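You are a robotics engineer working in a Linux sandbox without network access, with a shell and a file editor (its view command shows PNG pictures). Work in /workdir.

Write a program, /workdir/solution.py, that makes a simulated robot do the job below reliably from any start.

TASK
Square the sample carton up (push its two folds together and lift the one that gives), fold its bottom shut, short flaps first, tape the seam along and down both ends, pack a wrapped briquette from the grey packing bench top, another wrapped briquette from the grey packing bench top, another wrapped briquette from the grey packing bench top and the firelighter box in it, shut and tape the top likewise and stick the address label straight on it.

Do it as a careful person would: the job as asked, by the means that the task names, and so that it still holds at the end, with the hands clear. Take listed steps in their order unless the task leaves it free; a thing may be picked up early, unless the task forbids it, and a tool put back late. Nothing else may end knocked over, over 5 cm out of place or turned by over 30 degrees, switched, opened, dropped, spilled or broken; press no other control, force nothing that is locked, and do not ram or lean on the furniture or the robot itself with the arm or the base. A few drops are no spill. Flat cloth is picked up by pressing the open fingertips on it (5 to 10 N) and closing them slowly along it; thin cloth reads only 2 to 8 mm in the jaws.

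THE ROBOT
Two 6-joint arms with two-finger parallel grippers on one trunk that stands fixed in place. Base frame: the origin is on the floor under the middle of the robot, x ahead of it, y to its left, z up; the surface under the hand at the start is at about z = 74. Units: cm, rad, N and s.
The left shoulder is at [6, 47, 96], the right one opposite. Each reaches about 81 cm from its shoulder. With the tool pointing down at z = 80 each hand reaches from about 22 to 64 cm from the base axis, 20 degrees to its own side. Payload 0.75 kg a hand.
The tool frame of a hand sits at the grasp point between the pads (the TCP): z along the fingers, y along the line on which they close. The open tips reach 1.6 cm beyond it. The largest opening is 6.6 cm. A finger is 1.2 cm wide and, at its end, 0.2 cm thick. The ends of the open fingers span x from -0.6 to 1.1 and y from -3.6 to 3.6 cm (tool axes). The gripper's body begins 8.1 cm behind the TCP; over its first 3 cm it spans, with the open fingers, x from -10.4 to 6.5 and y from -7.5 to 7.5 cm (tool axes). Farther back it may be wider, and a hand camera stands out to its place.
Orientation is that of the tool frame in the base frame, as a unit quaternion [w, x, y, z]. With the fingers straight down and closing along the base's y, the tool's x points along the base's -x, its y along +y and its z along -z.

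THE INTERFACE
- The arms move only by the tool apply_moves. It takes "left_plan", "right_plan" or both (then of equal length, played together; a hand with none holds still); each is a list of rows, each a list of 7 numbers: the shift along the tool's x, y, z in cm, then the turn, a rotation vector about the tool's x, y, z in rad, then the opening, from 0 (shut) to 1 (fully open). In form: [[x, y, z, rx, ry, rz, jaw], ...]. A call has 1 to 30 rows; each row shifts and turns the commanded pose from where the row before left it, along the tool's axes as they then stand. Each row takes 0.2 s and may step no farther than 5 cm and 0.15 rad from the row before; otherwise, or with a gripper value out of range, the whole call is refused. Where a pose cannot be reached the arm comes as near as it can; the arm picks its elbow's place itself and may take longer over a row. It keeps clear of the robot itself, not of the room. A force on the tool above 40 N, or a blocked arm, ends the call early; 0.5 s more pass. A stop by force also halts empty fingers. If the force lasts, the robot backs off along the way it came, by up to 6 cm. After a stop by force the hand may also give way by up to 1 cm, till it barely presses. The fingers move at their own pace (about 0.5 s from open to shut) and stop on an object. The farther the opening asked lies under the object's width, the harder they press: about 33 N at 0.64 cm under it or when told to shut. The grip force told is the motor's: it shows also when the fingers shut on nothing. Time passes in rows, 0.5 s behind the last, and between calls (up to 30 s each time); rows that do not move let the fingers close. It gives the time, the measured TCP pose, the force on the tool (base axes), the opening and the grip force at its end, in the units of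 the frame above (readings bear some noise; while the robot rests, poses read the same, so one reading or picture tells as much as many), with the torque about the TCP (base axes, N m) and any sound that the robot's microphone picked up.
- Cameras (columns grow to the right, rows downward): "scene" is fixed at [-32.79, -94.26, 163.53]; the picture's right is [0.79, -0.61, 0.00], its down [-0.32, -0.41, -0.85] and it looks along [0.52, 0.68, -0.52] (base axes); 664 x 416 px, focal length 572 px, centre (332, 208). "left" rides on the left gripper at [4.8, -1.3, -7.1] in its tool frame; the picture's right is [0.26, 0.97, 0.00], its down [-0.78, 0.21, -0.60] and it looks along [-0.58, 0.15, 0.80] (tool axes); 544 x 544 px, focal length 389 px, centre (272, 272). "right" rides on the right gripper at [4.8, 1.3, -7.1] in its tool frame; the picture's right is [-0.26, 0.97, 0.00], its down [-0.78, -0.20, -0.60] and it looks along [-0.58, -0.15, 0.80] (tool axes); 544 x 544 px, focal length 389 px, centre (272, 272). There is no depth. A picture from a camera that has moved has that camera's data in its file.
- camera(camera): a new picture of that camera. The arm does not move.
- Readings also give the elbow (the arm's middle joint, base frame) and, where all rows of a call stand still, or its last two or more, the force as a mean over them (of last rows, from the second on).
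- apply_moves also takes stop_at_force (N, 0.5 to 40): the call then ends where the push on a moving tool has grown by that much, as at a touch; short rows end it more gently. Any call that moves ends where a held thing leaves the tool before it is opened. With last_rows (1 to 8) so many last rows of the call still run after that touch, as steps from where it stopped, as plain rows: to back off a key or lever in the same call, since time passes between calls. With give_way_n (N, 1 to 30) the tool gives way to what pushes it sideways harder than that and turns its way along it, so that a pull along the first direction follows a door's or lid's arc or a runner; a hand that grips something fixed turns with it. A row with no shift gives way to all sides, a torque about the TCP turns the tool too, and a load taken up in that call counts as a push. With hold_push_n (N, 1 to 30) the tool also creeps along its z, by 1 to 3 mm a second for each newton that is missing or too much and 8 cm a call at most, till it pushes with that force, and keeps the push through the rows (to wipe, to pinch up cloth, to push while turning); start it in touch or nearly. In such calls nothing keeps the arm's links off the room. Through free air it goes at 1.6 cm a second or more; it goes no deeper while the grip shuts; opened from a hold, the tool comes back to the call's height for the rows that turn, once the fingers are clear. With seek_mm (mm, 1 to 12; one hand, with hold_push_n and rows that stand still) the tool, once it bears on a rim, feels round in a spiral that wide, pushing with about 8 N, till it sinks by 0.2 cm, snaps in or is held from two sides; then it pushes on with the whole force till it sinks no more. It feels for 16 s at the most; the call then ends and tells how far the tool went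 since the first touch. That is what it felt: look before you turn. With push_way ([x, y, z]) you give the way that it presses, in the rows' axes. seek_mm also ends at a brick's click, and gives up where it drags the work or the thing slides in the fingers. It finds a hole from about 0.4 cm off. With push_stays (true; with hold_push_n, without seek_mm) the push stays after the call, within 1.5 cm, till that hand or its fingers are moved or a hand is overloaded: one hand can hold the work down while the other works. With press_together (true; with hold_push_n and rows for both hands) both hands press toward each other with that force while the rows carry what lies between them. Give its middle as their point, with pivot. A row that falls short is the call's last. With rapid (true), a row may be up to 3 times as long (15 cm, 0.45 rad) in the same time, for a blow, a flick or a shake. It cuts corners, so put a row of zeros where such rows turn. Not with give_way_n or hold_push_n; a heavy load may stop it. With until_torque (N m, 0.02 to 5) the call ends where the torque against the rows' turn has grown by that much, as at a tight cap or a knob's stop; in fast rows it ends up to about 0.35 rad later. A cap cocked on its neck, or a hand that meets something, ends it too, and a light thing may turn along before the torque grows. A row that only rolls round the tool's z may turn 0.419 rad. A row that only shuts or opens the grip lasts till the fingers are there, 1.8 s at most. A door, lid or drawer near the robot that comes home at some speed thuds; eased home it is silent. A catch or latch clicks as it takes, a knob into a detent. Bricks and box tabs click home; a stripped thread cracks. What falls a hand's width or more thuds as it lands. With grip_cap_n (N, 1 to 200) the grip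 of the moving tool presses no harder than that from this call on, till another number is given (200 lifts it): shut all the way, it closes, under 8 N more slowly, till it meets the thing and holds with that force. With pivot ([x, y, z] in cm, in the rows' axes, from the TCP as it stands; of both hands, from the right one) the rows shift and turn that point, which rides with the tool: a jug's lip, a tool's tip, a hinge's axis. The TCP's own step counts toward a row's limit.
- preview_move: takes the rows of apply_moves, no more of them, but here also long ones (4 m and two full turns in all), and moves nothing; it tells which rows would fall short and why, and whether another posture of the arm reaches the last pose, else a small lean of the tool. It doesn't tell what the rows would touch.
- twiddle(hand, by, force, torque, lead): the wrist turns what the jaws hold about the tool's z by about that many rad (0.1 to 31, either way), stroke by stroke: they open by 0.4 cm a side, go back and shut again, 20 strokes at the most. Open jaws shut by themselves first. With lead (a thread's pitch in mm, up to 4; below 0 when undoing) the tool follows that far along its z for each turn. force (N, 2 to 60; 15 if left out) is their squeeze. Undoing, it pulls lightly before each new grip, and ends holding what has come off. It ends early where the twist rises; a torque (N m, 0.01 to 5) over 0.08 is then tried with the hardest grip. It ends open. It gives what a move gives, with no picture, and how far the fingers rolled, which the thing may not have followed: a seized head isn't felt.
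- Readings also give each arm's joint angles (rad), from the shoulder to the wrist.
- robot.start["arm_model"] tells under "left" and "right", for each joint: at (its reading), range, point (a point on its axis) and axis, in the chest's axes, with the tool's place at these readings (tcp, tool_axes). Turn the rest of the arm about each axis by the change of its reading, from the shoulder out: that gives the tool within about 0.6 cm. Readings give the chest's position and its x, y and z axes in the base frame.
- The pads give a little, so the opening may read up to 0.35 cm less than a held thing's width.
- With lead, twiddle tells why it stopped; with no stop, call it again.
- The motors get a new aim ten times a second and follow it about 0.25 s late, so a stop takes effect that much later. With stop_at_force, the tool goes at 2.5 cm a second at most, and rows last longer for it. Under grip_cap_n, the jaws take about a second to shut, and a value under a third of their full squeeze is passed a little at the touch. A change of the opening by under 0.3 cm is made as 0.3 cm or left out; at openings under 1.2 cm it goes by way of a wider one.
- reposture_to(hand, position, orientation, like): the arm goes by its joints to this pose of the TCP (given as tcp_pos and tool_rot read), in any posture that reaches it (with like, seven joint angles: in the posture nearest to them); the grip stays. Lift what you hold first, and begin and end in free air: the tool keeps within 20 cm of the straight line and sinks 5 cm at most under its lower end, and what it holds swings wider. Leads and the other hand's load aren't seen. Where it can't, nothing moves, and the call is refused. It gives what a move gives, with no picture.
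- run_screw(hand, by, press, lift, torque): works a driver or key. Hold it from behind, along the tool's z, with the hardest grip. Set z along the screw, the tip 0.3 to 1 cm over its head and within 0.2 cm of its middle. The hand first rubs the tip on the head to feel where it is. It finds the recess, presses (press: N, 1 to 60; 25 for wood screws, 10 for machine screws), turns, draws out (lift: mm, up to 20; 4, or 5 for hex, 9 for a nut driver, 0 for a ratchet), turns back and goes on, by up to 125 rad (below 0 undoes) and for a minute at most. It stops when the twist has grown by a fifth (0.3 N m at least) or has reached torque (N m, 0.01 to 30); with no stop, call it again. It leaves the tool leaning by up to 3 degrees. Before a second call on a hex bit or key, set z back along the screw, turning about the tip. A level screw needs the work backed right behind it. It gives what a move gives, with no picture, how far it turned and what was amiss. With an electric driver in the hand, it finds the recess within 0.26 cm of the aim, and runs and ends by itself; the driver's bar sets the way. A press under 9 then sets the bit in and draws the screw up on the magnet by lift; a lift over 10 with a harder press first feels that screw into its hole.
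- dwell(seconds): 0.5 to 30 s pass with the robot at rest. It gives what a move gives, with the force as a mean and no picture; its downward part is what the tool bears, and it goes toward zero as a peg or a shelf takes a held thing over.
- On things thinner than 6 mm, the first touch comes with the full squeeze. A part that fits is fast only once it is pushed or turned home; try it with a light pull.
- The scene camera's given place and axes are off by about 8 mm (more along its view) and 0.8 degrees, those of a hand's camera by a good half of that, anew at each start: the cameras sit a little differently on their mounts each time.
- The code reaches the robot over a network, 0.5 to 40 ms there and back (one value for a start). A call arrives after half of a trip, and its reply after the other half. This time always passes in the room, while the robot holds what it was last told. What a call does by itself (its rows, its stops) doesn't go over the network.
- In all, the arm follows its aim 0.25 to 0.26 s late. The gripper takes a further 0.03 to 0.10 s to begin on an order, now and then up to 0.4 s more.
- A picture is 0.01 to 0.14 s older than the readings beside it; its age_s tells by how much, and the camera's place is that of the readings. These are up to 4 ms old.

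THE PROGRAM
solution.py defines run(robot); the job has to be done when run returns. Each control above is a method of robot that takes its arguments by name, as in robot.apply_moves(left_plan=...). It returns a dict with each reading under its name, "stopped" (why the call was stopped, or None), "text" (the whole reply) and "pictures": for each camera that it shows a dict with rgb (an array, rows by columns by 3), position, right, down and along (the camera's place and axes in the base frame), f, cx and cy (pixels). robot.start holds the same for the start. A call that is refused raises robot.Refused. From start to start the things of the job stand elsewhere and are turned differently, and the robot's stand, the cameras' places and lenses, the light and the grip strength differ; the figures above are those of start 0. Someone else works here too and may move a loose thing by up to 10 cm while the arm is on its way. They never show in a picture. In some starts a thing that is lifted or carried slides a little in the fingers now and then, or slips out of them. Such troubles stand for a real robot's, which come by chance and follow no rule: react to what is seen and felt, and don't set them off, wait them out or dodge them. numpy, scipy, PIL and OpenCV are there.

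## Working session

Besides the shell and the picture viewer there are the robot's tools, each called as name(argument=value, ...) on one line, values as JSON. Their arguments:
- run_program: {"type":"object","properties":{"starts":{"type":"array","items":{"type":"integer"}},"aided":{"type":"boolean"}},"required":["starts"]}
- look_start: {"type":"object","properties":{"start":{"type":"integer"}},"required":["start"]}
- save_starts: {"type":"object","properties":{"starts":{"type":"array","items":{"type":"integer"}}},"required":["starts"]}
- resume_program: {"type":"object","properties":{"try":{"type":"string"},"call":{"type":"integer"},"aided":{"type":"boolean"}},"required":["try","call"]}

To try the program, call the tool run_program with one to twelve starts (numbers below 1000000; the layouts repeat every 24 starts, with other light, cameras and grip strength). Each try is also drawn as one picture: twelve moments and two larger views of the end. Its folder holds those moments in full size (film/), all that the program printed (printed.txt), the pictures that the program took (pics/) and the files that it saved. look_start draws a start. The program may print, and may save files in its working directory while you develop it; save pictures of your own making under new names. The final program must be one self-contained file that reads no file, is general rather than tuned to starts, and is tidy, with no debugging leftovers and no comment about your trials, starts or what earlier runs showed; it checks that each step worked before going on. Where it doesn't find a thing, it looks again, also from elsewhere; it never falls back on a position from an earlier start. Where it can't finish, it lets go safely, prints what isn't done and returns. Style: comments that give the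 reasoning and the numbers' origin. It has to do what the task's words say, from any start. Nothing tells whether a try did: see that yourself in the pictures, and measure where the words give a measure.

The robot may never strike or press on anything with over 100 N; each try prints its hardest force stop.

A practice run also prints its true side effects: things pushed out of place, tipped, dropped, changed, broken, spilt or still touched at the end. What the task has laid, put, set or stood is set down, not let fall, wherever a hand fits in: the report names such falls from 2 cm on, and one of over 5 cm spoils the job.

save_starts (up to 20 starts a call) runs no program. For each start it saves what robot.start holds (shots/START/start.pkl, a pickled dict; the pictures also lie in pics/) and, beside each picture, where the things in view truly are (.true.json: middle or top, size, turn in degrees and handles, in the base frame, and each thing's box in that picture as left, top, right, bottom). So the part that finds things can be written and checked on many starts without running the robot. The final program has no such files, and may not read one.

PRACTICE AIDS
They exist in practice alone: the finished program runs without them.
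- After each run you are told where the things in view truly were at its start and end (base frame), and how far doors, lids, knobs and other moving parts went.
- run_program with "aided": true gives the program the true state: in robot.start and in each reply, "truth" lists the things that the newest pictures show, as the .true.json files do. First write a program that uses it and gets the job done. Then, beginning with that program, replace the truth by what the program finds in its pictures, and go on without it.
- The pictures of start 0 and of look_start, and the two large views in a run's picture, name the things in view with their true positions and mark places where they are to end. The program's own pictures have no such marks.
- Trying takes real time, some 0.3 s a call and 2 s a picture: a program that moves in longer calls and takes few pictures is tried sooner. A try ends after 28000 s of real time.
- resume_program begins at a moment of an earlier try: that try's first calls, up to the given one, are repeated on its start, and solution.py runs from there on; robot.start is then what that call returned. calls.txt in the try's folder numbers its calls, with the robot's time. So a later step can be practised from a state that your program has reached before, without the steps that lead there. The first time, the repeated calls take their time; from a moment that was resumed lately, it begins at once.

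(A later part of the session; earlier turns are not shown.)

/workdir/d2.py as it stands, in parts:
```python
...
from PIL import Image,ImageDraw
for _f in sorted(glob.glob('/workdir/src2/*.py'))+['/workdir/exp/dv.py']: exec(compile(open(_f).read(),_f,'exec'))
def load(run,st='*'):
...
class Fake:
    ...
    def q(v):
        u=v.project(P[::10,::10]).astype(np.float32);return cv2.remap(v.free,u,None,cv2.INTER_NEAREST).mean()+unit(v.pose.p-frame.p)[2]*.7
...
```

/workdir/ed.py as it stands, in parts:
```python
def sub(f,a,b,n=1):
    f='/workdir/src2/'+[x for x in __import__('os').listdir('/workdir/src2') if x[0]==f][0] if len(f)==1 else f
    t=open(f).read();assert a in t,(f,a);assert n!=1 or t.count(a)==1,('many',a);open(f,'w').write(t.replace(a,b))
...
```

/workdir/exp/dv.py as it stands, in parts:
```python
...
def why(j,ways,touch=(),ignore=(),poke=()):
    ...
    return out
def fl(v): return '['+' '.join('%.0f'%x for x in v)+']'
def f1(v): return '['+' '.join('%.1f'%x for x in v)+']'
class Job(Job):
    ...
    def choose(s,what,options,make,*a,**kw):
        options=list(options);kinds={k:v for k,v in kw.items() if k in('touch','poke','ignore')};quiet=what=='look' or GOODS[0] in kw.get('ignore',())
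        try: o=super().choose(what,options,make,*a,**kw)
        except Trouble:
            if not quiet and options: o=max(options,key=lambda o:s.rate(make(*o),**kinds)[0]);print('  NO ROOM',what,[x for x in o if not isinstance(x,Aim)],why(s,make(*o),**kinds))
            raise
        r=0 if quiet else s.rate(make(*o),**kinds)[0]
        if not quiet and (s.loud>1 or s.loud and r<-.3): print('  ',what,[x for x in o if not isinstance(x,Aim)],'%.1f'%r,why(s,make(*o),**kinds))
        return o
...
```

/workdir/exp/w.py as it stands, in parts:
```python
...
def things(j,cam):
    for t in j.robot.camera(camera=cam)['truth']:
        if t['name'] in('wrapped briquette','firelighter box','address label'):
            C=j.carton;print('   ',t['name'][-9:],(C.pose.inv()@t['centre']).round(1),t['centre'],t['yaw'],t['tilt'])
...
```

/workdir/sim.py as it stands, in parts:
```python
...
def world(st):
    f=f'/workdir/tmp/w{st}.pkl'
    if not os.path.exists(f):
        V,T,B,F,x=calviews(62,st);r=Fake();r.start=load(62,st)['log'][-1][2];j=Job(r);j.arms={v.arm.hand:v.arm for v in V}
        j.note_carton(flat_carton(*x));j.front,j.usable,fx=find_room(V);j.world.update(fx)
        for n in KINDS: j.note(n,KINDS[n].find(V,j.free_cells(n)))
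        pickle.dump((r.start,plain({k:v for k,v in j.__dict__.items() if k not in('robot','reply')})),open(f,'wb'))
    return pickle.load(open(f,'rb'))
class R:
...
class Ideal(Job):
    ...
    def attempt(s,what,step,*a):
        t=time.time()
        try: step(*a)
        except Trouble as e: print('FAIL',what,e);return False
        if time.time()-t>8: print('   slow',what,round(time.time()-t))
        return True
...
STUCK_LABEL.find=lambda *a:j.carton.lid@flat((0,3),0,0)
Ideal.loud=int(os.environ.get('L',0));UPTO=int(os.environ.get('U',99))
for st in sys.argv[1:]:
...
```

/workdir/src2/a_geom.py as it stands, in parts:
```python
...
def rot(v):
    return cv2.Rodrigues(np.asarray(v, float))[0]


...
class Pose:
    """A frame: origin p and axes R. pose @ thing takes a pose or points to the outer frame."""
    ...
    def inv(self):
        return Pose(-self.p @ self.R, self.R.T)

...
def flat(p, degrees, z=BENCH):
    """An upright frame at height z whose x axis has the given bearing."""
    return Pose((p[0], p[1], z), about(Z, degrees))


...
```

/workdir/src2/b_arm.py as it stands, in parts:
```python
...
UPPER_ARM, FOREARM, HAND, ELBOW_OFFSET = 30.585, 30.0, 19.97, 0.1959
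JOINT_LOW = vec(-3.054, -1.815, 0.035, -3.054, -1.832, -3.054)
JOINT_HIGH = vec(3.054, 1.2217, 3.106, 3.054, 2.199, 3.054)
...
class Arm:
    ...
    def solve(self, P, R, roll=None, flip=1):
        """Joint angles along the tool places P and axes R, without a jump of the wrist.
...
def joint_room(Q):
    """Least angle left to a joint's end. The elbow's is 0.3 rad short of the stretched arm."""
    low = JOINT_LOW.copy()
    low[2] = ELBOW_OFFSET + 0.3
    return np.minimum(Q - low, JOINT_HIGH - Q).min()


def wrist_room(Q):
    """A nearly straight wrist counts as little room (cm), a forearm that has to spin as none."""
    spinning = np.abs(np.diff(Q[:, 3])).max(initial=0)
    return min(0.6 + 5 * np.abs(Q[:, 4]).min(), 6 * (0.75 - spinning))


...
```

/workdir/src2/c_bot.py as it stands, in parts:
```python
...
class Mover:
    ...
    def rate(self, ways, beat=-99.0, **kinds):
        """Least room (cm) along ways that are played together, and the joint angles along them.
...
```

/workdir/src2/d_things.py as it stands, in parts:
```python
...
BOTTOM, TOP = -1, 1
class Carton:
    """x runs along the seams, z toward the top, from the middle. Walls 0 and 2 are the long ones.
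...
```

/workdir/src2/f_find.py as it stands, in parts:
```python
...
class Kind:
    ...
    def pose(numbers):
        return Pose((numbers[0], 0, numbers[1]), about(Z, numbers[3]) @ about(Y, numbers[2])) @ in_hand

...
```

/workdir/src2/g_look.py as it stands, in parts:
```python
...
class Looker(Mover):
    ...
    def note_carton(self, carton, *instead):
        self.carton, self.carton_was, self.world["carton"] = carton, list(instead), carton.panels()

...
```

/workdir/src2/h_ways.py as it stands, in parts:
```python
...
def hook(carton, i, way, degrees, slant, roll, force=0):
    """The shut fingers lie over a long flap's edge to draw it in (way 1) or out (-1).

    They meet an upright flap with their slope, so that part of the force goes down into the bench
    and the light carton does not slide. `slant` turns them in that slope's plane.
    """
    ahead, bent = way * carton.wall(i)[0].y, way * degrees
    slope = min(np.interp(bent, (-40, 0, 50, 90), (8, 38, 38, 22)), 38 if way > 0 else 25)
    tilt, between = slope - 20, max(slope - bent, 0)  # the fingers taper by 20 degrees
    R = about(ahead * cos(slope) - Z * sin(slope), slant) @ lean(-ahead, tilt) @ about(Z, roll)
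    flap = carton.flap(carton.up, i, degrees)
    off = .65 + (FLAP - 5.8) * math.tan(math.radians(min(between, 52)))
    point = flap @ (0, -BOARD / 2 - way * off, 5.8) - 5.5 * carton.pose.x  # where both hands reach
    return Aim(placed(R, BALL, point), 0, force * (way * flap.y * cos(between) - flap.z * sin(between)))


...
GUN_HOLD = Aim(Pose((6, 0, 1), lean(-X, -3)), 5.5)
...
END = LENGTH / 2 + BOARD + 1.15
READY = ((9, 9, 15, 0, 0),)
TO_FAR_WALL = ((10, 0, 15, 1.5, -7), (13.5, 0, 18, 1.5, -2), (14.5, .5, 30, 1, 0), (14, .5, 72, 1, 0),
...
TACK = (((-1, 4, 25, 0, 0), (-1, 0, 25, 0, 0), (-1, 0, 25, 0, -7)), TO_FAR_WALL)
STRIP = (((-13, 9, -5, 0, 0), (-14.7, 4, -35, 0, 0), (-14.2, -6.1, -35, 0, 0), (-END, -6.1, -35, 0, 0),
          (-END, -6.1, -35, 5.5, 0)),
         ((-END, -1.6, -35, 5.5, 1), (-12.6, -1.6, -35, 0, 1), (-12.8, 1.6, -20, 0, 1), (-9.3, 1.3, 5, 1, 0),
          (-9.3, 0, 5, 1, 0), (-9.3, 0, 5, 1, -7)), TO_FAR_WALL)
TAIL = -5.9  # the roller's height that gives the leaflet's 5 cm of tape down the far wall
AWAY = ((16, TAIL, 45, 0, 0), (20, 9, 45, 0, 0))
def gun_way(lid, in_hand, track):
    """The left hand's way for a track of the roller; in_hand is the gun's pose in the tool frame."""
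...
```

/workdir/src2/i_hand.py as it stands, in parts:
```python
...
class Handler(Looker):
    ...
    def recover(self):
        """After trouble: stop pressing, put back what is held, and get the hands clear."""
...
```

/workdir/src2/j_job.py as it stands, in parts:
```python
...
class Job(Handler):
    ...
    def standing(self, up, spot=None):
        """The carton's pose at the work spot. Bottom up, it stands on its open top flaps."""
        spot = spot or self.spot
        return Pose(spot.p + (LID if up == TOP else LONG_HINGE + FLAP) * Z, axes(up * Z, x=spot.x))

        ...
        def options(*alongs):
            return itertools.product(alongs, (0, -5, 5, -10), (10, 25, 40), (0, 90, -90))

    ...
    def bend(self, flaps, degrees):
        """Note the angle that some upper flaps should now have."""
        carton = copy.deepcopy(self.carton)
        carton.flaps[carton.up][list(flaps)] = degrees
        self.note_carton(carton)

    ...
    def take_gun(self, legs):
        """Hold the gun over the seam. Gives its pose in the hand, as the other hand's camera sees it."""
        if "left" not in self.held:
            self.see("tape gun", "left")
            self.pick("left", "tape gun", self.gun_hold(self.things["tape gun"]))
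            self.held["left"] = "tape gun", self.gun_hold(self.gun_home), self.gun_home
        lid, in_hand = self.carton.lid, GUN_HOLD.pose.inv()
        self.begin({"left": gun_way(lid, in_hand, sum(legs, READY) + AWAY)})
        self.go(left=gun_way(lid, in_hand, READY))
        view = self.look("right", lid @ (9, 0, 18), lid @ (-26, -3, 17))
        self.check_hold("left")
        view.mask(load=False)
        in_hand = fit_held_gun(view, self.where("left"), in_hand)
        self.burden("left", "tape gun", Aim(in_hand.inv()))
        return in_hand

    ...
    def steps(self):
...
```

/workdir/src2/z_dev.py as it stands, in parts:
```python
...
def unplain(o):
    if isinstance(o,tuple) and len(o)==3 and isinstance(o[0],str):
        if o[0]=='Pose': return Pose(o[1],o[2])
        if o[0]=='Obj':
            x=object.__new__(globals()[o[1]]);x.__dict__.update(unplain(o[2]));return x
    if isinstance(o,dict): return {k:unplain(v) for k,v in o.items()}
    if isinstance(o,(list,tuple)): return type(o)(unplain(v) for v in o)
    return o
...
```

```bash
cd /workdir; cat src2/a_geom.py src2/b_arm.py
```

```text
import contextlib
import copy
import functools
import itertools
import math
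import re

import cv2
import numpy as np
from scipy.interpolate import interp1d
from scipy.ndimage import gaussian_filter1d, minimum_filter1d
from scipy.spatial.transform import Rotation

# ----------------------------------------------------------------------------------------------
# Geometry. Lengths are in cm; angles are in rad unless a function says degrees.
# ----------------------------------------------------------------------------------------------

X, Y, Z = np.eye(3)
HANDS = ("left", "right")
OTHER = {"left": "right", "right": "left"}
BENCH = 74.0  # height of the bench top, from the task


class Trouble(Exception):
    """A step cannot be done, or its check failed."""


def vec(*values):
    return np.array(values, float)


def norm(v):
    return np.linalg.norm(v, axis=-1)


def unit(v):
    v = np.asarray(v, float)
    return v / np.linalg.norm(v, axis=-1, keepdims=True)


def cos(degrees):
    return np.cos(np.radians(degrees))


def sin(degrees):
    return np.sin(np.radians(degrees))


def heading(degrees):
    return vec(cos(degrees), sin(degrees), 0)


def bearing(v):
    """Direction of v on the bench, in degrees."""
    return math.degrees(math.atan2(v[1], v[0]))


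def rot(v):
    return cv2.Rodrigues(np.asarray(v, float))[0]


def about(axis, degrees):
    return rot(axis * math.radians(degrees))


def rotvec(R):
    return Rotation.from_matrix(R).as_rotvec()


def axes(z, x=None, y=None):
    """The rotation with this z axis whose x (or y) axis is nearest to the one given."""
    z = unit(z)
    y = np.cross(z, x) if y is None else np.asarray(y, float)
    y = unit(y - z * (y @ z))
    return np.column_stack([np.cross(y, z), y, z])


class Pose:
    """A frame: origin p and axes R. pose @ thing takes a pose or points to the outer frame."""

    def __init__(self, p=(0, 0, 0), R=np.eye(3)):
        self.p, self.R = np.array(p, float), np.array(R, float)
        self.x, self.y, self.z = self.R.T

    def __matmul__(self, thing):
        if isinstance(thing, Pose):
            return Pose(self.p + self.R @ thing.p, self.R @ thing.R)
        return self.p + np.asarray(thing, float) @ self.R.T

    def __add__(self, shift):
        return Pose(self.p + shift, self.R)

    def __sub__(self, shift):
        return Pose(self.p - shift, self.R)

    def inv(self):
        return Pose(-self.p @ self.R, self.R.T)

    def back(self, distance):
        return self + -distance * self.z

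    def turned(self, R, centre):
        return Pose(centre + R @ (self.p - centre), R @ self.R)


def flat(p, degrees, z=BENCH):
    """An upright frame at height z whose x axis has the given bearing."""
    return Pose((p[0], p[1], z), about(Z, degrees))


def placed(R, local, point):
    """The pose with axes R whose own point `local` lies at `point`."""
    return Pose(point - R @ local, R)


def block(frame, low, high):
    """A box, as (pose of its middle, half sizes), from two opposite corners in a frame."""
    low, high = np.array(low, float), np.array(high, float)
    return Pose(frame @ ((low + high) / 2), frame.R), np.abs(high - low) / 2


def box_distance(points, boxes):
    """Signed distance from each point to the nearest of the boxes."""
    nearest = np.full(points.shape[:-1], 99.0)
    for frame, half in boxes:
        d = np.abs((points - frame.p) @ frame.R) - half
        nearest = np.minimum(nearest, norm(np.maximum(d, 0)) + np.minimum(d.max(-1), 0))
    return nearest


# ----------------------------------------------------------------------------------------------
# One arm: kinematics, joint errors and a hull of spheres
# ----------------------------------------------------------------------------------------------

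# Link lengths, the elbow's offset angle and the joint ranges are those of
# robot.start["arm_model"]. Its third joint is fixed, which leaves six.
UPPER_ARM, FOREARM, HAND, ELBOW_OFFSET = 30.585, 30.0, 19.97, 0.1959
JOINT_LOW = vec(-3.054, -1.815, 0.035, -3.054, -1.832, -3.054)
JOINT_HIGH = vec(3.054, 1.2217, 3.106, 3.054, 2.199, 3.054)
OPEN = 6.6  # widest opening of the jaws

# The servos stop short by a dead band and sag under the arm's weight. Both were fitted to the
# difference between commanded and read joint angles in free air, and are added to each command.
DEAD_BAND = np.radians([0.12, 0.53, 0.42, 0.18, 0.18, 0.15])
SAG_PER_NM = np.radians([0, 0.15, 0.13, 0.5, 0.3, 0])
# Under a push they give way like springs (fitted to the torque readings). A hand presses with a
# chosen force, and stays in place, when its command lies that much beyond what it touches.
GIVE_PER_NM = np.radians([0.8, 0.2, 0.25, 0.9, 0.45, 5.0])

# Spheres (x, y, z, radius) round the gripper in the tool frame, measured in pictures that one
# hand took of the other. A finger's y counts outward from its pad.
FINGER = vec((.25, .1, 1.15, .5), (.2, .5, -.3, .9), (.9, 1.2, -2.3, 1), (-.8, 1.2, -2.3, 1),
             (1.8, 1.55, -4.5, 1.2), (-1.7, 1.55, -4.5, 1.2))
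BODY = vec(*[(0, y, -8.4, 1.8) for y in (-6.2, -3.7, -1.2, 1.2, 3.7, 6.2)],  # rail
           *[(x, y, z, 1.9) for x, z in ((-10, -11), (-7.6, -11.9)) for y in (-.8, .8)],  # mount
           (-5, 0, -12, 1.6), (-1.2, 0, -11.3, 3), (0, 0, -15.5, 3.8), (0, 0, -20, 3.6))  # motors
TOOL_IN_WRIST = np.column_stack([-Z, Y, X])


def spin(axis, angles):
    """Rotations about a coordinate axis (0, 1 or 2), one for each angle."""
    i, j = (axis + 1) % 3, (axis + 2) % 3
    R = np.zeros((len(angles), 3, 3))
    R[:, axis, axis] = 1
    R[:, i, i] = R[:, j, j] = np.cos(angles)
    R[:, j, i] = np.sin(angles)
    R[:, i, j] = -R[:, j, i]
    return R


class Arm:
    """Joint angles are always the motors' readings; poses are true ones, as far as calibrated."""

    def __init__(self, hand):
        self.hand = hand
        self.side = 1.0 if hand == "left" else -1.0
        self.sign = vec(-self.side, 1, 1, -self.side, 1, -self.side)  # the left arm is mirrored
        self.shoulder = vec(6, 47 * self.side, 96)
        self.offset = np.zeros(6)  # true joint angles less the readings
        self.shift = np.zeros(3)  # true place of the shoulder less the given one
        self.mount = self.camera = None  # the camera's given and true pose in the tool frame
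        self.cast = np.zeros(2)  # how warm and how red the grey bench looks to that camera
        self.q = None  # where the arm was last sent
        self.gap = OPEN  # the opening last asked for
        self.load = np.zeros((0, 4))  # spheres round what the hand holds, in the tool frame
        self.push = np.zeros(6)  # the force (N) and torque (N cm) it was last told to exert
        self.sent = None  # the pose the robot has as its command
        self.trend = np.zeros(6)  # each joint's last direction, for the dead band

    def chain(self, Q, true=True):
        """TCP, tool axes, joint centres (shoulder, elbow, wrist) and joint axes for rows of Q."""
        a = (np.atleast_2d(Q) + self.offset * true) * self.sign
        shoulder = np.tile(self.shoulder + self.shift * true, (len(a), 1))
        waist = spin(2, a[:, 0])
        elbow = shoulder + UPPER_ARM * (waist @ spin(1, a[:, 1] + ELBOW_OFFSET))[:, :, 2]
        fore = waist @ spin(1, a[:, 1] + a[:, 2] - np.pi / 2) @ spin(0, a[:, 3])
        wrist = elbow + FOREARM * fore[:, :, 0]
        R = fore @ spin(1, a[:, 4]) @ spin(0, a[:, 5]) @ TOOL_IN_WRIST
        joint_axes = np.stack([waist[:, :, 2], waist[:, :, 1], waist[:, :, 1], fore[:, :, 0],
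                               fore[:, :, 1], R[:, :, 2]], 1) * self.sign[:, None]
        return wrist + HAND * R[:, :, 2], R, (shoulder, elbow, wrist), joint_axes

    def tool(self, q=None, true=True):
        p, R = self.chain(self.q if q is None else q, true)[:2]
        return Pose(p[0], R[0])

    def sag(self, q, push=np.zeros(6)):
        """How far each joint gives under a push and the links' weights (kg, of a ViperX 300)."""
        p, R, centres, joint_axes = self.chain(q, False)
        (s, e, w), z = [c[0] for c in centres], R[0, :, 2]
        joints, torque = np.array([s, s, e, w, w, w]), np.zeros(6)
        links = ((.79, s + .68 * (e - s)), (.32, e + .35 * (w - e)), (.41, e + .84 * (w - e)),
                 (.115, w + 4.7 * z), (.6, w + 11 * z))
        for n, (mass, centre) in enumerate(links, 2):
            torque[:n] += mass * .0981 * np.cross(centre - joints[:n], joint_axes[0, :n])[:, 2]
        pushing = ((np.cross(p - joints, push[:3]) + push[3:]) * joint_axes[0]).sum(1) / 100
        return SAG_PER_NM * torque - GIVE_PER_NM * pushing

    def solve(self, P, R, roll=None, flip=1):
        """Joint angles along the tool places P and axes R, without a jump of the wrist.

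        The forearm's roll goes on from `roll`, else `flip` picks one of the two wrist postures.
        Where the wrist is nearly straight the roll follows only in part: an exact answer
        would spin it round for the sake of a degree.
        """
        z = R[:, :, 2]
        for _ in range(2):
            w = P - HAND * z - self.shoulder - self.shift
            d = np.clip(norm(w), 1, UPPER_ARM + FOREARM - 1e-6)
            slope = np.arctan2(np.hypot(w[:, 0], w[:, 1]), w[:, 2])
            upper = slope - np.arccos((UPPER_ARM**2 + d * d - FOREARM**2) / (2 * UPPER_ARM * d))
            lower = slope + np.arccos((FOREARM**2 + d * d - UPPER_ARM**2) / (2 * FOREARM * d))
            waist = np.arctan2(w[:, 1], w[:, 0])
            fore = spin(2, waist) @ spin(1, lower - np.pi / 2)
            M = fore.transpose(0, 2, 1) @ R @ TOOL_IN_WRIST.T
            exact = np.arctan2(flip * M[:, 1, 0], -flip * M[:, 2, 0])
            now = exact[0] if roll is None else (roll + self.offset[3]) * self.sign[3]
            rolls = np.zeros(len(P))
            for i, bent in enumerate(1 - M[:, 0, 0] ** 2):
                now += ((exact[i] - now + np.pi / 2) % np.pi - np.pi / 2) * min(1, bent / .12**2)
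                rolls[i] = now
            pitch = np.arctan2(M[:, 1, 0] * np.sin(rolls) - M[:, 2, 0] * np.cos(rolls), M[:, 0, 0])
            wrist = spin(0, rolls) @ spin(1, pitch)
            z = (fore @ wrist)[:, :, 0]
        rest = wrist.transpose(0, 2, 1) @ M
        twist = np.unwrap(np.arctan2(rest[:, 2, 1] - rest[:, 1, 2], rest[:, 1, 1] + rest[:, 2, 2]))
        upper -= ELBOW_OFFSET
        angles = np.column_stack([waist, upper, lower - upper, rolls, pitch, twist])
        return angles * self.sign - self.offset

    def spheres(self, Q, gap):
        """Centres (rows of Q, spheres, 3) and radii: the fingers, the body, the arm, the load."""
        p, R, (shoulder, elbow, wrist), _ = self.chain(Q)
        lens = vec((5.2, -1.4 * self.side, -8, 1.3))
        parts = np.vstack([FINGER, FINGER * vec(1, -1, 1, 1), BODY, lens, self.load])
        local = np.tile(parts[:, :3], (len(p), 1, 1))
        local[:, :FINGERS, 1] += np.reshape(gap, (-1, 1)) / 2 * np.sign(parts[:FINGERS, 1])
        centres = p[:, None] + local @ R.transpose(0, 2, 1)
        links = [elbow + t * (wrist - elbow) for t in (0, .2, .4, .55, .7, .85)]
        links += [shoulder + t * (elbow - shoulder) for t in (.6, .8)]
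        n = len(parts) - len(self.load)
        return (np.concatenate([centres[:, :n], np.stack(links, 1), centres[:, n:]], 1),
                np.r_[parts[:n, 3], np.full(len(links), 3.4), parts[n:, 3]])


FINGERS = 2 * len(FINGER)  # so many of an arm's spheres are the fingers'
ARM = FINGERS + len(BODY) + 9  # and so many its own, before those of its load


def joint_room(Q):
    """Least angle left to a joint's end. The elbow's is 0.3 rad short of the stretched arm."""
    low = JOINT_LOW.copy()
    low[2] = ELBOW_OFFSET + 0.3
    return np.minimum(Q - low, JOINT_HIGH - Q).min()


def wrist_room(Q):
    """A nearly straight wrist counts as little room (cm), a forearm that has to spin as none."""
    spinning = np.abs(np.diff(Q[:, 3])).max(initial=0)
    return min(0.6 + 5 * np.abs(Q[:, 4]).min(), 6 * (0.75 - spinning))


class Aim:
    """A point of a hand's way: its pose, its opening (None: as before) and the force it exerts."""

    def __init__(self, pose, gap=None, force=(0, 0, 0), at=(0, 0, 0)):
        self.pose, self.gap = pose, gap
        self.push = np.r_[force, np.cross(pose.R @ at, force)]


def interpolate(ways, step, turn):
    """Cut lists of aims, one for each hand and played together, into rows: P, R, gaps, pushes."""
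    count = max(len(way) for way in ways.values())
    ways = {hand: way + way[-1:] * (count - len(way)) for hand, way in ways.items()}
    rows = {hand: [(a.pose.p, a.pose.R, a.gap, a.push)] for hand, (a, *_) in ways.items()}
    for k in range(1, count):
        legs = {hand: (b.pose.p - a.pose.p, rotvec(a.pose.R.T @ b.pose.R), b.push - a.push)
                for hand, way in ways.items() for a, b in [way[k - 1:k + 1]]}
        n = max(1, *(math.ceil(max(norm(d) / step, norm(v) / turn, norm(f[:3]) / 3))
                     for d, v, f in legs.values()))
        for hand, (d, v, f) in legs.items():
            a, b = ways[hand][k - 1:k + 1]
            rows[hand] += [(a.pose.p + d * t, a.pose.R @ rot(v * t), b.gap, a.push + f * t)
                           for t in np.arange(1, n + 1) / n]
    return {hand: [np.array(column) for column in zip(*rows[hand])] for hand in ways}
```

```bash
cd /workdir; cat > tmp/allwhy.py <<'E'
import re
s=open('exp/dv.py').read()
if 'ALLWHY' not in s:
    s=s.replace("        except Trouble:\n            if not quiet and options:","        except Trouble:\n            if ALLWHY and what!='look':\n                for o in options[:ALLWHY]: print('     ',[x for x in o if not isinstance(x,Aim)],why(s,make(*o),**kinds))\n            if not quiet and options:")
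    s=s.replace("def fl(v)","ALLWHY=0\ndef fl(v)")
    open('exp/dv.py','w').write(s)
    s=open('sim.py').read().replace("Ideal.loud=","ALLWHY=int(os.environ.get('W',0));Ideal.loud=");open('sim.py','w').write(s)
E
python3 tmp/allwhy.py; W=20 ./py sim.py 26 | cut -c1-200
```

```text
#### start 26
   spot [38.0 18.0 66.0]
   shift third [26 -6] [25 -28 -60]
   drag [37 16 55] [37 16 67]
   shift secon [28 -14] [30 0 120]
   shift third [25 -28] [30 0 -60]
   shift first [34 -30] [30 0 -60]
   shift firel [48 -28] [30 0 -60]
      [0, 0]  l/17: joint2 r0 -6.0; r/17: robot r0 s17 0.3;
      [0, 180]  l/17: joint2 r0 -6.0; r/17: robot r0 s17 0.3; apart [12, 19, 12] -0.7
      [20, 0]  l/17: joint2 r0 -6.0; r/17: robot r0 s17 0.3;
      [20, 180]  l/17: joint2 r0 -6.0; r/17: robot r0 s17 0.3;
      [-20, 0]  l/17: joint2 r0 -6.0; carton r2 s12 0.9; r/17: robot r0 s17 0.3;
      [-20, 180]  l/17: joint2 r0 -6.0; r/17: robot r0 s17 0.3; apart [12, 18, 12] -2.4
      [35, 0]  l/17: joint2 r0 -6.0; r/17: robot r0 s17 0.3;
      [35, 180]  l/17: joint2 r0 -6.0; carton r12 s18 0.0; r/17: robot r0 s17 0.3;
      [-35, 0]  l/17: joint2 r0 -6.0; carton r2 s12 0.0; r/17: robot r0 s17 0.3;
      [-35, 180]  l/17: joint2 r0 -6.0; carton r2 s17 0.3; r/17: robot r0 s17 0.3; apart [11, 18, 12] -0.3
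      [50, 0]  l/17: joint2 r0 -6.0; carton r5 s17 0.4; r/17: robot r0 s17 0.3;
      [50, 180]  l/17: joint2 r0 -6.0; carton r12 s19 -1.4; r/17: robot r0 s17 0.3;
      [-50, 0]  l/17: joint2 r0 -6.0; carton r2 s12 -1.0; r/17: robot r0 s17 0.3; apart [3, 28, 12] -0.1
      [-50, 180]  l/17: joint2 r0 -6.0; carton r2 s17 -0.7; r/17: robot r0 s17 0.3; apart [3, 28, 12] -0.2
  NO ROOM fold a long flap [0, 0]  l/17: joint2 r0 -6.0; r/17: robot r0 s17 0.3;
FAIL fold the top's long flaps there is no room to fold a long flap
GAVE UP
```

```bash
cd /workdir; cat ed.py; python3 - <<'E'
from ed import *
sub('h',"np.interp(bent, (-40, 0, 50, 90), (8, 38, 38, 22))","np.interp(bent, (-24, 0, 50, 90), (20, 38, 38, 22))")
E
cat > fmap.py <<'E'
src=open('/workdir/sim.py').read().split('for st in sys.argv')[0];exec(src)
import io
class M(Ideal):
    def choose(s,what,options,make,*a,**kw):
        options=list(options);kinds={k:v for k,v in kw.items() if k in('touch','poke','ignore')}
        o=Mover.choose(s,what,options,make,*a,**kw)
        if what!='look':
            r=s.rate(make(*o),**kinds)[0]
            if r<-.35 and 'crease' not in what: s.notes.append(f'{s.k}:{what[:9]} {r:.1f}')
        return o
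for x,y,d in eval(sys.argv[1]):
    r=R();r.start,S=world(27);j=M(r);j.__dict__.update(unplain(S));j.notes=[]
    for n in list(j.world):
        if n not in('bench','robot','tape gun','carton'): del j.world[n]
    j.gun_home=j.things['tape gun'];j.spot=flat((x,y),d);C=Carton(j.standing(BOTTOM),90);j.note_carton(C);St=j.steps()
    for j.k in (3,4,5,6,7,12,13,14,15):
        try: St[j.k][1](*St[j.k][2:])
        except Trouble as e:
            j.notes.append(f'{j.k}:FAIL {str(e)[-22:]}')
            for a in j.arms.values(): a.push=np.zeros(6)
            if j.k in(4,13): j.bend((0,2),53)
            if j.k in(3,12): j.bend((1,3),84)
    print(x,y,d,j.notes,flush=True)
E
time (./py fmap.py "itertools.product((34,36),(15,19,23,26),(63,70))" > tmp/o1 2>&1 & ./py fmap.py "itertools.product((38,40),(15,19,23,26),(63,70))" > tmp/o2 2>&1; wait); cat tmp/o1 tmp/o2
```

```text
def sub(f,a,b,n=1):
    f='/workdir/src2/'+[x for x in __import__('os').listdir('/workdir/src2') if x[0]==f][0] if len(f)==1 else f
    t=open(f).read();assert a in t,(f,a);assert n!=1 or t.count(a)==1,('many',a);open(f,'w').write(t.replace(a,b))
def between(f,a,b,new):
    f='/workdir/src2/'+[x for x in __import__('os').listdir('/workdir/src2') if x[0]==f][0]
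    t=open(f).read();i=t.index(a);k=t.index(b,i+len(a)) if b else len(t);open(f,'w').write(t[:i]+new+t[k:])
34 15 63 []
34 15 70 []
34 19 63 []
34 19 70 []
Traceback (most recent call last):
  File "/workdir/fmap.py", line 17, in <module>
    try: St[j.k][1](*St[j.k][2:])
         ~~~~~~~~~~^^^^^^^^^^^^^^
  File "/workdir/src2/j_job.py", line 387, in tape
    self.stand(end)
    ~~~~~~~~~~^^^^^
  File "/workdir/src2/j_job.py", line 175, in stand
    self.see_carton()
    ~~~~~~~~~~~~~~~^^
  File "<string>", line 25, in see_carton
  File "/workdir/src2/g_look.py", line 142, in see_carton
    views += [self.look(hand, self.carton.pose.p, lid @ eye + 12 * (self.carton.skew < 9) * Z)
              ~~~~~~~~~^^^^^^^^^^^^^^^^^^^^^^^^^^^^^^^^^^^^^^^^^^^^^^^^^^^^^^^^^^^^^^^^^^^^^^^
  File "/workdir/src2/g_look.py", line 42, in look
    self.begin(way(*self.choose("look", options, way, enough=2.5)))
    ~~~~~~~~~~^^^^^^^^^^^^^^^^^^^^^^^^^^^^^^^^^^^^^^^^^^^^^^^^^^^^^
  File "/workdir/src2/c_bot.py", line 298, in begin
    self.retreat(hand)
    ~~~~~~~~~~~~^^^^^^
  File "/workdir/src2/c_bot.py", line 281, in retreat
    self.go(**{hand: here + max(5 * unit(ways), key=gain)})
    ~~~~~~~^^^^^^^^^^^^^^^^^^^^^^^^^^^^^^^^^^^^^^^^^^^^^^^^
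  File "/workdir/exp/dv.py", line 98, in go
    else: super().go(step,turn,rest,**w)
          ~~~~~~~~~~^^^^^^^^^^^^^^^^^^^^
  File "/workdir/src2/c_bot.py", line 106, in go
    self.play({hand: [interp1d(times, column, axis=0)(np.arange(1, times[-1] + 1))
    ~~~~~~~~~^^^^^^^^^^^^^^^^^^^^^^^^^^^^^^^^^^^^^^^^^^^^^^^^^^^^^^^^^^^^^^^^^^^^^
  File "/workdir/src2/c_bot.py", line 68, in play
    self.reply = self.robot.apply_moves(**plans)
                 ~~~~~~~~~~~~~~~~~~~~~~^^^^^^^^^
  File "<string>", line 19, in any
AssertionError: [-6.445503819999701, 0.07450607736005566, -4.6002518944817155, -0.010610416350221063, -0.11768551621347173, 0.005375113896168478, 0.6969696969696969]
38 15 63 ['13:FAIL om to fold a long flap']
38 15 70 ['13:fold a lo -1.4']
38 19 63 []
38 19 70 []
Traceback (most recent call last):
  File "/workdir/fmap.py", line 17, in <module>
    try: St[j.k][1](*St[j.k][2:])
         ~~~~~~~~~~^^^^^^^^^^^^^^
  File "/workdir/src2/j_job.py", line 292, in open_top
    self.stand(TOP)
    ~~~~~~~~~~^^^^^
  File "/workdir/src2/j_job.py", line 175, in stand
    self.see_carton()
    ~~~~~~~~~~~~~~~^^
  File "<string>", line 25, in see_carton
  File "/workdir/src2/g_look.py", line 142, in see_carton
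    views += [self.look(hand, self.carton.pose.p, lid @ eye + 12 * (self.carton.skew < 9) * Z)
              ~~~~~~~~~^^^^^^^^^^^^^^^^^^^^^^^^^^^^^^^^^^^^^^^^^^^^^^^^^^^^^^^^^^^^^^^^^^^^^^^
  File "/workdir/src2/g_look.py", line 42, in look
    self.begin(way(*self.choose("look", options, way, enough=2.5)))
    ~~~~~~~~~~^^^^^^^^^^^^^^^^^^^^^^^^^^^^^^^^^^^^^^^^^^^^^^^^^^^^^
  File "/workdir/src2/c_bot.py", line 298, in begin
    self.retreat(hand)
    ~~~~~~~~~~~~^^^^^^
  File "/workdir/src2/c_bot.py", line 281, in retreat
    self.go(**{hand: here + max(5 * unit(ways), key=gain)})
    ~~~~~~~^^^^^^^^^^^^^^^^^^^^^^^^^^^^^^^^^^^^^^^^^^^^^^^^
  File "/workdir/exp/dv.py", line 98, in go
    else: super().go(step,turn,rest,**w)
          ~~~~~~~~~~^^^^^^^^^^^^^^^^^^^^
  File "/workdir/src2/c_bot.py", line 106, in go
    self.play({hand: [interp1d(times, column, axis=0)(np.arange(1, times[-1] + 1))
    ~~~~~~~~~^^^^^^^^^^^^^^^^^^^^^^^^^^^^^^^^^^^^^^^^^^^^^^^^^^^^^^^^^^^^^^^^^^^^^
  File "/workdir/src2/c_bot.py", line 68, in play
    self.reply = self.robot.apply_moves(**plans)
                 ~~~~~~~~~~~~~~~~~~~~~~^^^^^^^^^
  File "<string>", line 19, in any
AssertionError: [-6.01098137280907, -0.36177132150083935, -4.467351133071091, 0.03938782130268751, -0.08179652512607641, -0.045484470644266514, 0.0]
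real	0m20.918s
user	0m40.089s
sys	0m0.160s
```

```bash
cd /workdir; python3 - <<'E'
s=open('fmap.py').read()
s=s.replace("            for a in j.arms.values(): a.push=np.zeros(6)\n","            j.recover()\n")
s=s.replace("j.notes.append(f'{j.k}:FAIL {str(e)[-22:]}')","j.notes.append(f'{j.k}:FAIL {str(e)[-22:]}'+reason(e))")
open('fmap.py','w').write(s)
s=open('exp/dv.py').read()
s=s.replace("ALLWHY=0\n","""ALLWHY=0
def reason(e):
    tb=e.__traceback__;o=' <'
    while tb:
        f=tb.tb_frame;o+=f' {f.f_code.co_name}';L=f.f_locals
        if f.f_code.co_name=='go' and 'Q' in L and 'cannot reach' in str(e):
            Q=L['Q'];low=JOINT_LOW.copy();low[2]=ELBOW_OFFSET+.1;m=np.minimum(Q-low,JOINT_HIGH-Q);k=np.unravel_index(m.argmin(),m.shape);o+=f' joint{k[1]}={Q[k]:.2f} r{k[0]}/{len(Q)}'
        if f.f_code.co_name=='roll': o+=str(L['track'][-1])
        tb=tb.tb_next
    return o+'>'
""")
open('exp/dv.py','w').write(s)
s=open('sim.py').read().replace("print('FAIL',what,e)","print('FAIL',what,e,reason(e))");open('sim.py','w').write(s)
E
time (./py fmap.py "itertools.product((34,36),(15,19,23,26),(63,70))" > tmp/o1 2>&1 & ./py fmap.py "itertools.product((38,40),(15,19,23,26),(63,70))" > tmp/o2 2>&1; wait); cat tmp/o1 tmp/o2
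```

```text
34 15 63 []
34 15 70 []
34 19 63 []
34 19 70 []
34 23 63 ['5:FAIL ot reach along its way < <module> tack roll_tape roll(-1, 0, 25, 0, -7) go go joint3=4.05 r13/23>']
34 23 70 []
34 26 63 ['3:FAIL ot reach along its way < <module> fold_short crease follow go go joint3=3.06 r9/21>', '12:FAIL ot reach along its way < <module> fold_short crease follow go go joint3=3.06 r9/19>', '13:back the  -0.6']
34 26 70 ['5:FAIL ot reach along its way < <module> tack roll_tape roll(12.450000000000001, -2.9, 75, -5.5, -1) go go joint5=5.02 r45/57>']
36 15 63 ['12:FAIL ot reach along its way < <module> fold_short crease follow go go joint5=-3.06 r18/19>']
36 15 70 []
36 19 63 []
36 19 70 []
36 23 63 []
36 23 70 []
36 26 63 ['13:back the  -0.6']
36 26 70 ['6:hold the  -0.9', '6:FAIL ot reach along its way < <module> tape roll_tape go go joint2=0.20 r13/14>']
38 15 63 ['13:FAIL om to fold a long flap < <module> fold_long swing_long choose choose>']
38 15 70 ['13:fold a lo -1.4']
38 19 63 []
38 19 70 []
38 23 63 ['3:FAIL ot reach along its way < <module> fold_short crease follow go go joint3=3.07 r9/21>', '6:FAIL ot reach along its way < <module> tape roll_tape roll(-12.450000000000001, -6.1, -35, 5.5, 0) go go joint5=-4.82 r61/82>', '12:FAIL ot reach along its way < <module> fold_short crease follow go go joint3=3.06 r9/19>']
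38 23 70 []
38 26 63 ['13:back the  -0.6']
38 26 70 ['6:FAIL oom to hold the carton < <module> tape hold_side plan choose choose>', '15:FAIL oom to hold the carton < <module> tape hold_side plan choose choose>']
40 15 63 ['7:FAIL om to fold a long flap < <module> open_top swing_long choose choose>']
40 15 70 ['13:FAIL om to fold a long flap < <module> fold_long swing_long choose choose>']
40 19 63 ['13:FAIL om to fold a long flap < <module> fold_long swing_long choose choose>']
40 19 70 []
40 23 63 ['12:FAIL ot reach along its way < <module> fold_short crease follow go go joint3=3.06 r9/19>']
40 23 70 ['6:FAIL oom to hold the carton < <module> tape hold_side plan choose choose>']
40 26 63 ['6:hold the  -0.7', '6:FAIL ot reach along its way < <module> tape roll_tape roll(-12.450000000000001, -6.1, -35, 5.5, 0) go go joint5=-4.77 r61/82>']
40 26 70 ['3:FAIL ot reach along its way < <module> fold_short crease follow go go joint3=3.07 r10/21>', '6:FAIL oom to hold the carton < <module> tape hold_side plan choose choose>', '15:FAIL oom to hold the carton < <module> tape hold_side plan choose choose>']
real	1m15.040s
user	2m22.559s
sys	0m0.272s
```

```bash
cd /workdir; cat > tmp/g1.py <<'E'
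src=open('/workdir/sim.py').read().split('for st in sys.argv')[0];exec(src)
r=R();r.start,S=world(27);j=Ideal(r);j.__dict__.update(unplain(S));a=j.arms['left']
for x,y,d in ((36,19,69),(34,23,63),(34,26,70),(38,23,63)):
  for up in (BOTTOM,):
    j.spot=flat((x,y),d);lid=Carton(j.standing(up),90).lid;print(x,y,d,up)
    for t in READY+TACK[0][:2]+sum(STRIP,())+((END,TAIL,75,0,0),(END,TAIL,35,0,0))+AWAY:
        if t[3] or t[4]: continue
        P=gun_way(lid,GUN_HOLD.pose.inv(),[t])[0].pose;q=a.solve(P.p[None],P.R[None],flip=1)[0];print('  ',fl(t[:3]),q, 'sum %.2f'%(q[3]+q[5]))
E
./py tmp/g1.py
```

```text
36 19 69 -1
   [9 9 15] [ 0.69 -0.6   2.29 -1.85  0.29  2.08] sum 0.23
   [-1 4 25] [ 1.   -0.43  2.37 -2.05  0.65  2.56] sum 0.51
   [-1 0 25] [ 1.   -0.36  2.46 -2.22  0.73  2.78] sum 0.56
   [-13 9 -5] [ 1.48  0.08  1.68 -1.67  1.09  1.67] sum -0.00
   [-15 4 -35] [ 1.58  0.46  1.46 -1.71  1.22  1.31] sum -0.40
   [-14 -6 -35] [ 1.57  0.61  1.59 -1.81  1.25  1.6 ] sum -0.21
   [-12 -6 -35] [ 1.56  0.57  1.67 -1.83  1.25  1.64] sum -0.19
   [12 -6 75] [-0.29  0.22  2.61  2.33  1.31 -1.6 ] sum 0.73
   [12 -6 35] [ 0.13 -0.28  2.69  2.7   0.81 -2.27] sum 0.43
   [16 -6 45] [-0.18 -0.13  2.63  2.35  1.   -1.93] sum 0.42
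   [20 9 45] [-0.33 -0.4   2.26  1.75  0.76 -1.14] sum 0.61
34 23 63 -1
   [9 9 15] [ 0.4  -0.71  2.35  1.67  0.09 -1.47] sum 0.20
   [-1 4 25] [ 0.84 -0.63  2.5  -2.24  0.39  2.67] sum 0.44
   [-1 0 25] [ 0.84 -0.56  2.6  -2.49  0.51  2.96] sum 0.47
   [-13 9 -5] [ 1.55 -0.14  1.94 -1.7   1.06  1.71] sum 0.01
   [-15 4 -35] [ 1.67  0.25  1.8  -1.76  1.22  1.44] sum -0.32
   [-14 -6 -35] [ 1.67  0.43  1.92 -1.86  1.27  1.76] sum -0.10
   [-12 -6 -35] [ 1.65  0.39  1.99 -1.88  1.27  1.79] sum -0.09
   [12 -6 75] [-0.45  0.27  2.49  2.05  1.34 -1.49] sum 0.56
   [12 -6 35] [-0.15 -0.25  2.66  2.24  0.97 -2.  ] sum 0.24
   [16 -6 45] [-0.38 -0.05  2.53  2.04  1.13 -1.78] sum 0.26
   [20 9 45] [-0.48 -0.28  2.16  1.65  1.   -1.1 ] sum 0.55
34 26 70 -1
   [9 9 15] [ 0.38 -0.8   2.4  -0.14  0.02  0.35] sum 0.20
   [-1 4 25] [ 0.87 -0.7   2.53 -2.    0.51  2.46] sum 0.46
   [-1 0 25] [ 0.87 -0.63  2.64 -2.24  0.59  2.75] sum 0.50
   [-13 9 -5] [ 1.52 -0.13  1.93 -1.68  1.15  1.71] sum 0.03
   [-15 4 -35] [ 1.62  0.27  1.77 -1.73  1.28  1.43] sum -0.30
   [-14 -6 -35] [ 1.61  0.45  1.89 -1.81  1.32  1.73] sum -0.07
   [-12 -6 -35] [ 1.6   0.41  1.96 -1.82  1.32  1.77] sum -0.06
   [12 -6 75] [-0.62  0.23  2.58  2.02  1.37 -1.53] sum 0.49
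   [12 -6 35] [-0.29 -0.35  2.75  2.22  0.96 -1.98] sum 0.24
   [16 -6 45] [-0.54 -0.13  2.62  2.01  1.16 -1.78] sum 0.23
   [20 9 45] [-0.65 -0.37  2.23  1.63  1.05 -1.08] sum 0.55
38 23 63 -1
   [9 9 15] [ 0.32 -0.57  2.27  1.91  0.18 -1.72] sum 0.19
   [-1 4 25] [ 0.68 -0.51  2.42 -2.65  0.32  3.06] sum 0.42
   [-1 0 25] [ 0.68 -0.44  2.52 -2.82  0.47 -3.03] sum -5.85
   [-13 9 -5] [ 1.43 -0.13  1.93 -1.73  0.94  1.72] sum -0.01
   [-15 4 -35] [ 1.57  0.25  1.81 -1.81  1.14  1.46] sum -0.35
   [-14 -6 -35] [ 1.57  0.43  1.92 -1.94  1.2   1.78] sum -0.16
   [-12 -6 -35] [ 1.54  0.39  1.99 -1.97  1.2   1.81] sum -0.15
   [12 -6 75] [-0.39  0.33  2.36  2.1   1.27 -1.44] sum 0.65
   [12 -6 35] [-0.12 -0.12  2.53  2.27  0.95 -2.01] sum 0.26
   [16 -6 45] [-0.32  0.05  2.4   2.08  1.08 -1.77] sum 0.31
   [20 9 45] [-0.42 -0.16  2.04  1.68  0.94 -1.12] sum 0.56
```

```bash
cd /workdir; python3 - <<'E'
from ed import *
sub('h',"READY = ((9, 9, 15, 0, 0),)","READY = ((9, 7, 28, 0, 0),)")
sub('h',"STRIP = (((-13, 9, -5, 0, 0),","STRIP = (((0, 4, 25, 0, 0), (-13, 5, -5, 0, 0),")
sub('j',"lid @ (9, 0, 18), lid @ (-26, -3, 17)","lid @ (10, 0, 16), lid @ (-26, -3, 17)")
sub('b','''def wrist_room(Q):
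    """A nearly straight wrist counts as little room (cm), a forearm that has to spin as none."""
    spinning = np.abs(np.diff(Q[:, 3])).max(initial=0)
    return min(0.6 + 5 * np.abs(Q[:, 4]).min(), 6 * (0.75 - spinning))
''','''def wrist_room(Q):
    """A nearly straight wrist counts as little room (cm); one at an end, or spinning, as none."""
    spinning = np.abs(np.diff(Q[:, 3])).max(initial=0)
    to_end = np.minimum(Q - JOINT_LOW, JOINT_HIGH - Q)[:, 3:].min()
    return min(0.6 + 5 * np.abs(Q[:, 4]).min(), 6 * (0.75 - spinning), 200 * (to_end - .02))
''')
E
cat > tmp/g1.py <<'E'
src=open('/workdir/sim.py').read().split('for st in sys.argv')[0];exec(src)
r=R();r.start,S=world(27);j=Ideal(r);j.__dict__.update(unplain(S));a=j.arms['left'];rg=np.random.default_rng(0)
for x,y,d in itertools.product((34,38),(16,21,26),(63,70)):
    j.spot=flat((x,y),d);o=[]
    for up in (BOTTOM,TOP):
      lid=Carton(j.standing(up),90).lid
      for legs in TACK,STRIP:
        R_=[]
        for k in range(6):
            ih=Pose(R=rot(rg.normal(0,.06,3)*(k>0)))@GUN_HOLD.pose.inv()
            Q=j.rate({'left':gun_way(lid,ih,sum(legs,READY)+AWAY)},99)[1]['left'];R_.append((joint_room(Q),np.abs(Q[:,4]).min()))
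        o.append(np.min(R_,0))
    print(x,y,d,*o)
E
./py tmp/g1.py; grep -h "in hand" runs/07*/printed.txt runs/06*/printed.txt | head -20
```

```text
34 16 63 [0.39 0.13] [0.48 0.15] [0.27 0.31] [0.19 0.34]
34 16 70 [0.34 0.21] [0.37 0.2 ] [0.16 0.49] [0.01 0.44]
34 21 63 [0.34 0.13] [0.42 0.02] [0.31 0.27] [0.28 0.4 ]
34 21 70 [0.38 0.08] [0.35 0.07] [0.14 0.31] [0.23 0.32]
34 26 63 [0.39 0.02] [0.43 0.07] [0.26 0.35] [0.27 0.34]
34 26 70 [0.4  0.02] [0.36 0.05] [0.15 0.28] [0.18 0.44]
38 16 63 [0.62 0.04] [0.57 0.09] [0.39 0.23] [0.31 0.36]
38 16 70 [0.49 0.28] [0.48 0.19] [0.37 0.5 ] [0.31 0.5 ]
38 21 63 [0.52 0.25] [0.46 0.13] [0.32 0.4 ] [0.27 0.44]
38 21 70 [0.45 0.11] [0.48 0.03] [0.24 0.39] [0.32 0.35]
38 26 63 [0.21 0.14] [0.43 0.23] [0.38 0.36] [0.36 0.46]
38 26 70 [0.45 0.16] [0.49 0.13] [0.32 0.38] [0.27 0.46]
   in hand [0.8 0.3 0.4] [0.0 -1.7 1.0]
   in hand [1.1 0.2 1.1] [0.0 -3.6 0.7]
   in hand [0.6 0.4 -0.4] [0.0 -0.1 1.3]
   in hand [0.8 0.6 1.9] [0.1 -6.3 2.0]
   in hand [0.8 0.3 0.7] [0.0 -2.7 1.1]
   in hand [0.8 0.1 -0.1] [0.0 -0.8 0.3]
   in hand [0.7 0.3 -0.2] [-0.0 0.1 1.0]
   in hand [0.6 0.3 -0.3] [-0.0 0.1 0.9]
   in hand [-0.4 0.0 0.1] [0.0 -0.6 0.0]
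   in hand [-0.4 0.0 0.1] [0.0 0.4 0.0]
   in hand [-0.1 0.0 1.3] [0.0 -3.2 0.0]
   in hand [-0.5 0.0 -0.0] [0.0 -0.2 0.0]
   in hand [-0.3 0.0 0.6] [0.0 -1.8 0.0]
   in hand [-0.2 -0.0 0.3] [-0.0 -1.4 -0.0]
   in hand [-0.4 0.8 0.7] [0.1 -2.9 2.7]
   in hand [-0.1 0.0 -2.9] [-0.0 9.9 0.0]
   in hand [-1.3 0.0 -0.7] [-0.0 3.4 0.0]
   in hand [-1.6 1.1 -3.1] [-0.4 11.3 3.9]
   in hand [-1.5 0.0 -4.8] [-0.0 17.7 0.0]
   in hand [0.5 -0.1 0.2] [-0.0 -1.2 -0.5]
```

```bash
cd /workdir; time (./py fmap.py "itertools.product((34,36),(15,19,23,26),(58,64,70))" > tmp/o1 2>&1 & ./py fmap.py "itertools.product((38,40),(15,19,23,26),(58,64,70))" > tmp/o2 2>&1; wait); cat tmp/o1 tmp/o2 | sed 's/< <module>//; s/choose choose//' | cut -c1-170
```

```text
34 15 58 []
34 15 64 []
34 15 70 []
34 19 58 []
34 19 64 []
34 19 70 []
34 23 58 []
34 23 64 []
34 23 70 []
34 26 58 ['7:FAIL o turn the carton over  open_top stand turning_ways choose_pair >', '12:FAIL o turn the carton over < <module> fold_short stand turning_ways choose_pair
34 26 64 ['13:back the  -0.5']
34 26 70 []
36 15 58 ['13:FAIL om to fold a long flap  fold_long swing_long >']
36 15 64 []
36 15 70 []
36 19 58 []
36 19 64 []
36 19 70 []
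36 23 58 []
36 23 64 []
36 23 70 []
36 26 58 ['7:FAIL o turn the carton over  open_top stand turning_ways choose_pair >', '12:FAIL o turn the carton over < <module> fold_short stand turning_ways choose_pair
36 26 64 ['13:back the  -0.5']
36 26 70 ['6:hold the  -0.9', '6:FAIL ot reach along its way  tape roll_tape go go joint2=0.20 r13/14>']
38 15 58 ['13:FAIL om to fold a long flap  fold_long swing_long >']
38 15 64 ['13:FAIL om to fold a long flap  fold_long swing_long >']
38 15 70 ['13:fold a lo -1.4']
38 19 58 []
38 19 64 []
38 19 70 []
38 23 58 []
38 23 64 []
38 23 70 []
38 26 58 ['13:FAIL oom to back the carton  fold_long backing plan >']
38 26 64 ['13:back the  -0.6']
38 26 70 ['6:FAIL oom to hold the carton  tape hold_side plan >', '15:FAIL oom to hold the carton < <module> tape hold_side plan choose choose>']
40 15 58 ['7:FAIL om to fold a long flap  open_top swing_long >']
40 15 64 ['7:FAIL om to fold a long flap  open_top swing_long >']
40 15 70 ['13:FAIL om to fold a long flap  fold_long swing_long >']
40 19 58 ['13:FAIL om to fold a long flap  fold_long swing_long >']
40 19 64 ['13:FAIL om to fold a long flap  fold_long swing_long >']
40 19 70 []
Traceback (most recent call last):
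  File "/workdir/fmap.py", line 17, in <module>
    try: St[j.k][1](*St[j.k][2:])
         ~~~~~~~~~~^^^^^^^^^^^^^^
  File "/workdir/src2/j_job.py", line 286, in fold_long
    self.see_carton()
    ~~~~~~~~~~~~~~~^^
  File "<string>", line 25, in see_carton
  File "/workdir/src2/g_look.py", line 142, in see_carton
    views += [self.look(hand, self.carton.pose.p, lid @ eye + 12 * (self.carton.skew < 9) * Z)
              ~~~~~~~~~^^^^^^^^^^^^^^^^^^^^^^^^^^^^^^^^^^^^^^^^^^^^^^^^^^^^^^^^^^^^^^^^^^^^^^^
  File "/workdir/src2/g_look.py", line 42, in look
    self.begin(way(*self.choose("look", options, way, enough=2.5)))
    ~~~~~~~~~~^^^^^^^^^^^^^^^^^^^^^^^^^^^^^^^^^^^^^^^^^^^^^^^^^^^^^
  File "/workdir/src2/c_bot.py", line 298, in begin
    self.retreat(hand)
    ~~~~~~~~~~~~^^^^^^
  File "/workdir/src2/c_bot.py", line 281, in retreat
    self.go(**{hand: here + max(5 * unit(ways), key=gain)})
    ~~~~~~~^^^^^^^^^^^^^^^^^^^^^^^^^^^^^^^^^^^^^^^^^^^^^^^^
  File "/workdir/exp/dv.py", line 107, in go
    else: super().go(step,turn,rest,**w)
          ~~~~~~~~~~^^^^^^^^^^^^^^^^^^^^
  File "/workdir/src2/c_bot.py", line 102, in go
    raise Trouble(f"the {hand} arm cannot reach along its way")
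Trouble: the right arm cannot reach along its way

During handling of the above exception, another exception occurred:

Traceback (most recent call last):
  File "/workdir/fmap.py", line 20, in <module>
    j.recover()
    ~~~~~~~~~^^
  File "/workdir/src2/i_hand.py", line 116, in recover
    self.retreat(hand)
    ~~~~~~~~~~~~^^^^^^
  File "/workdir/src2/c_bot.py", line 281, in retreat
    self.go(**{hand: here + max(5 * unit(ways), key=gain)})
    ~~~~~~~^^^^^^^^^^^^^^^^^^^^^^^^^^^^^^^^^^^^^^^^^^^^^^^^
  File "/workdir/exp/dv.py", line 107, in go
    else: super().go(step,turn,rest,**w)
          ~~~~~~~~~~^^^^^^^^^^^^^^^^^^^^
  File "/workdir/src2/c_bot.py", line 102, in go
    raise Trouble(f"the {hand} arm cannot reach along its way")
Trouble: the right arm cannot reach along its way
real	1m31.166s
user	2m39.351s
sys	0m0.284s
```

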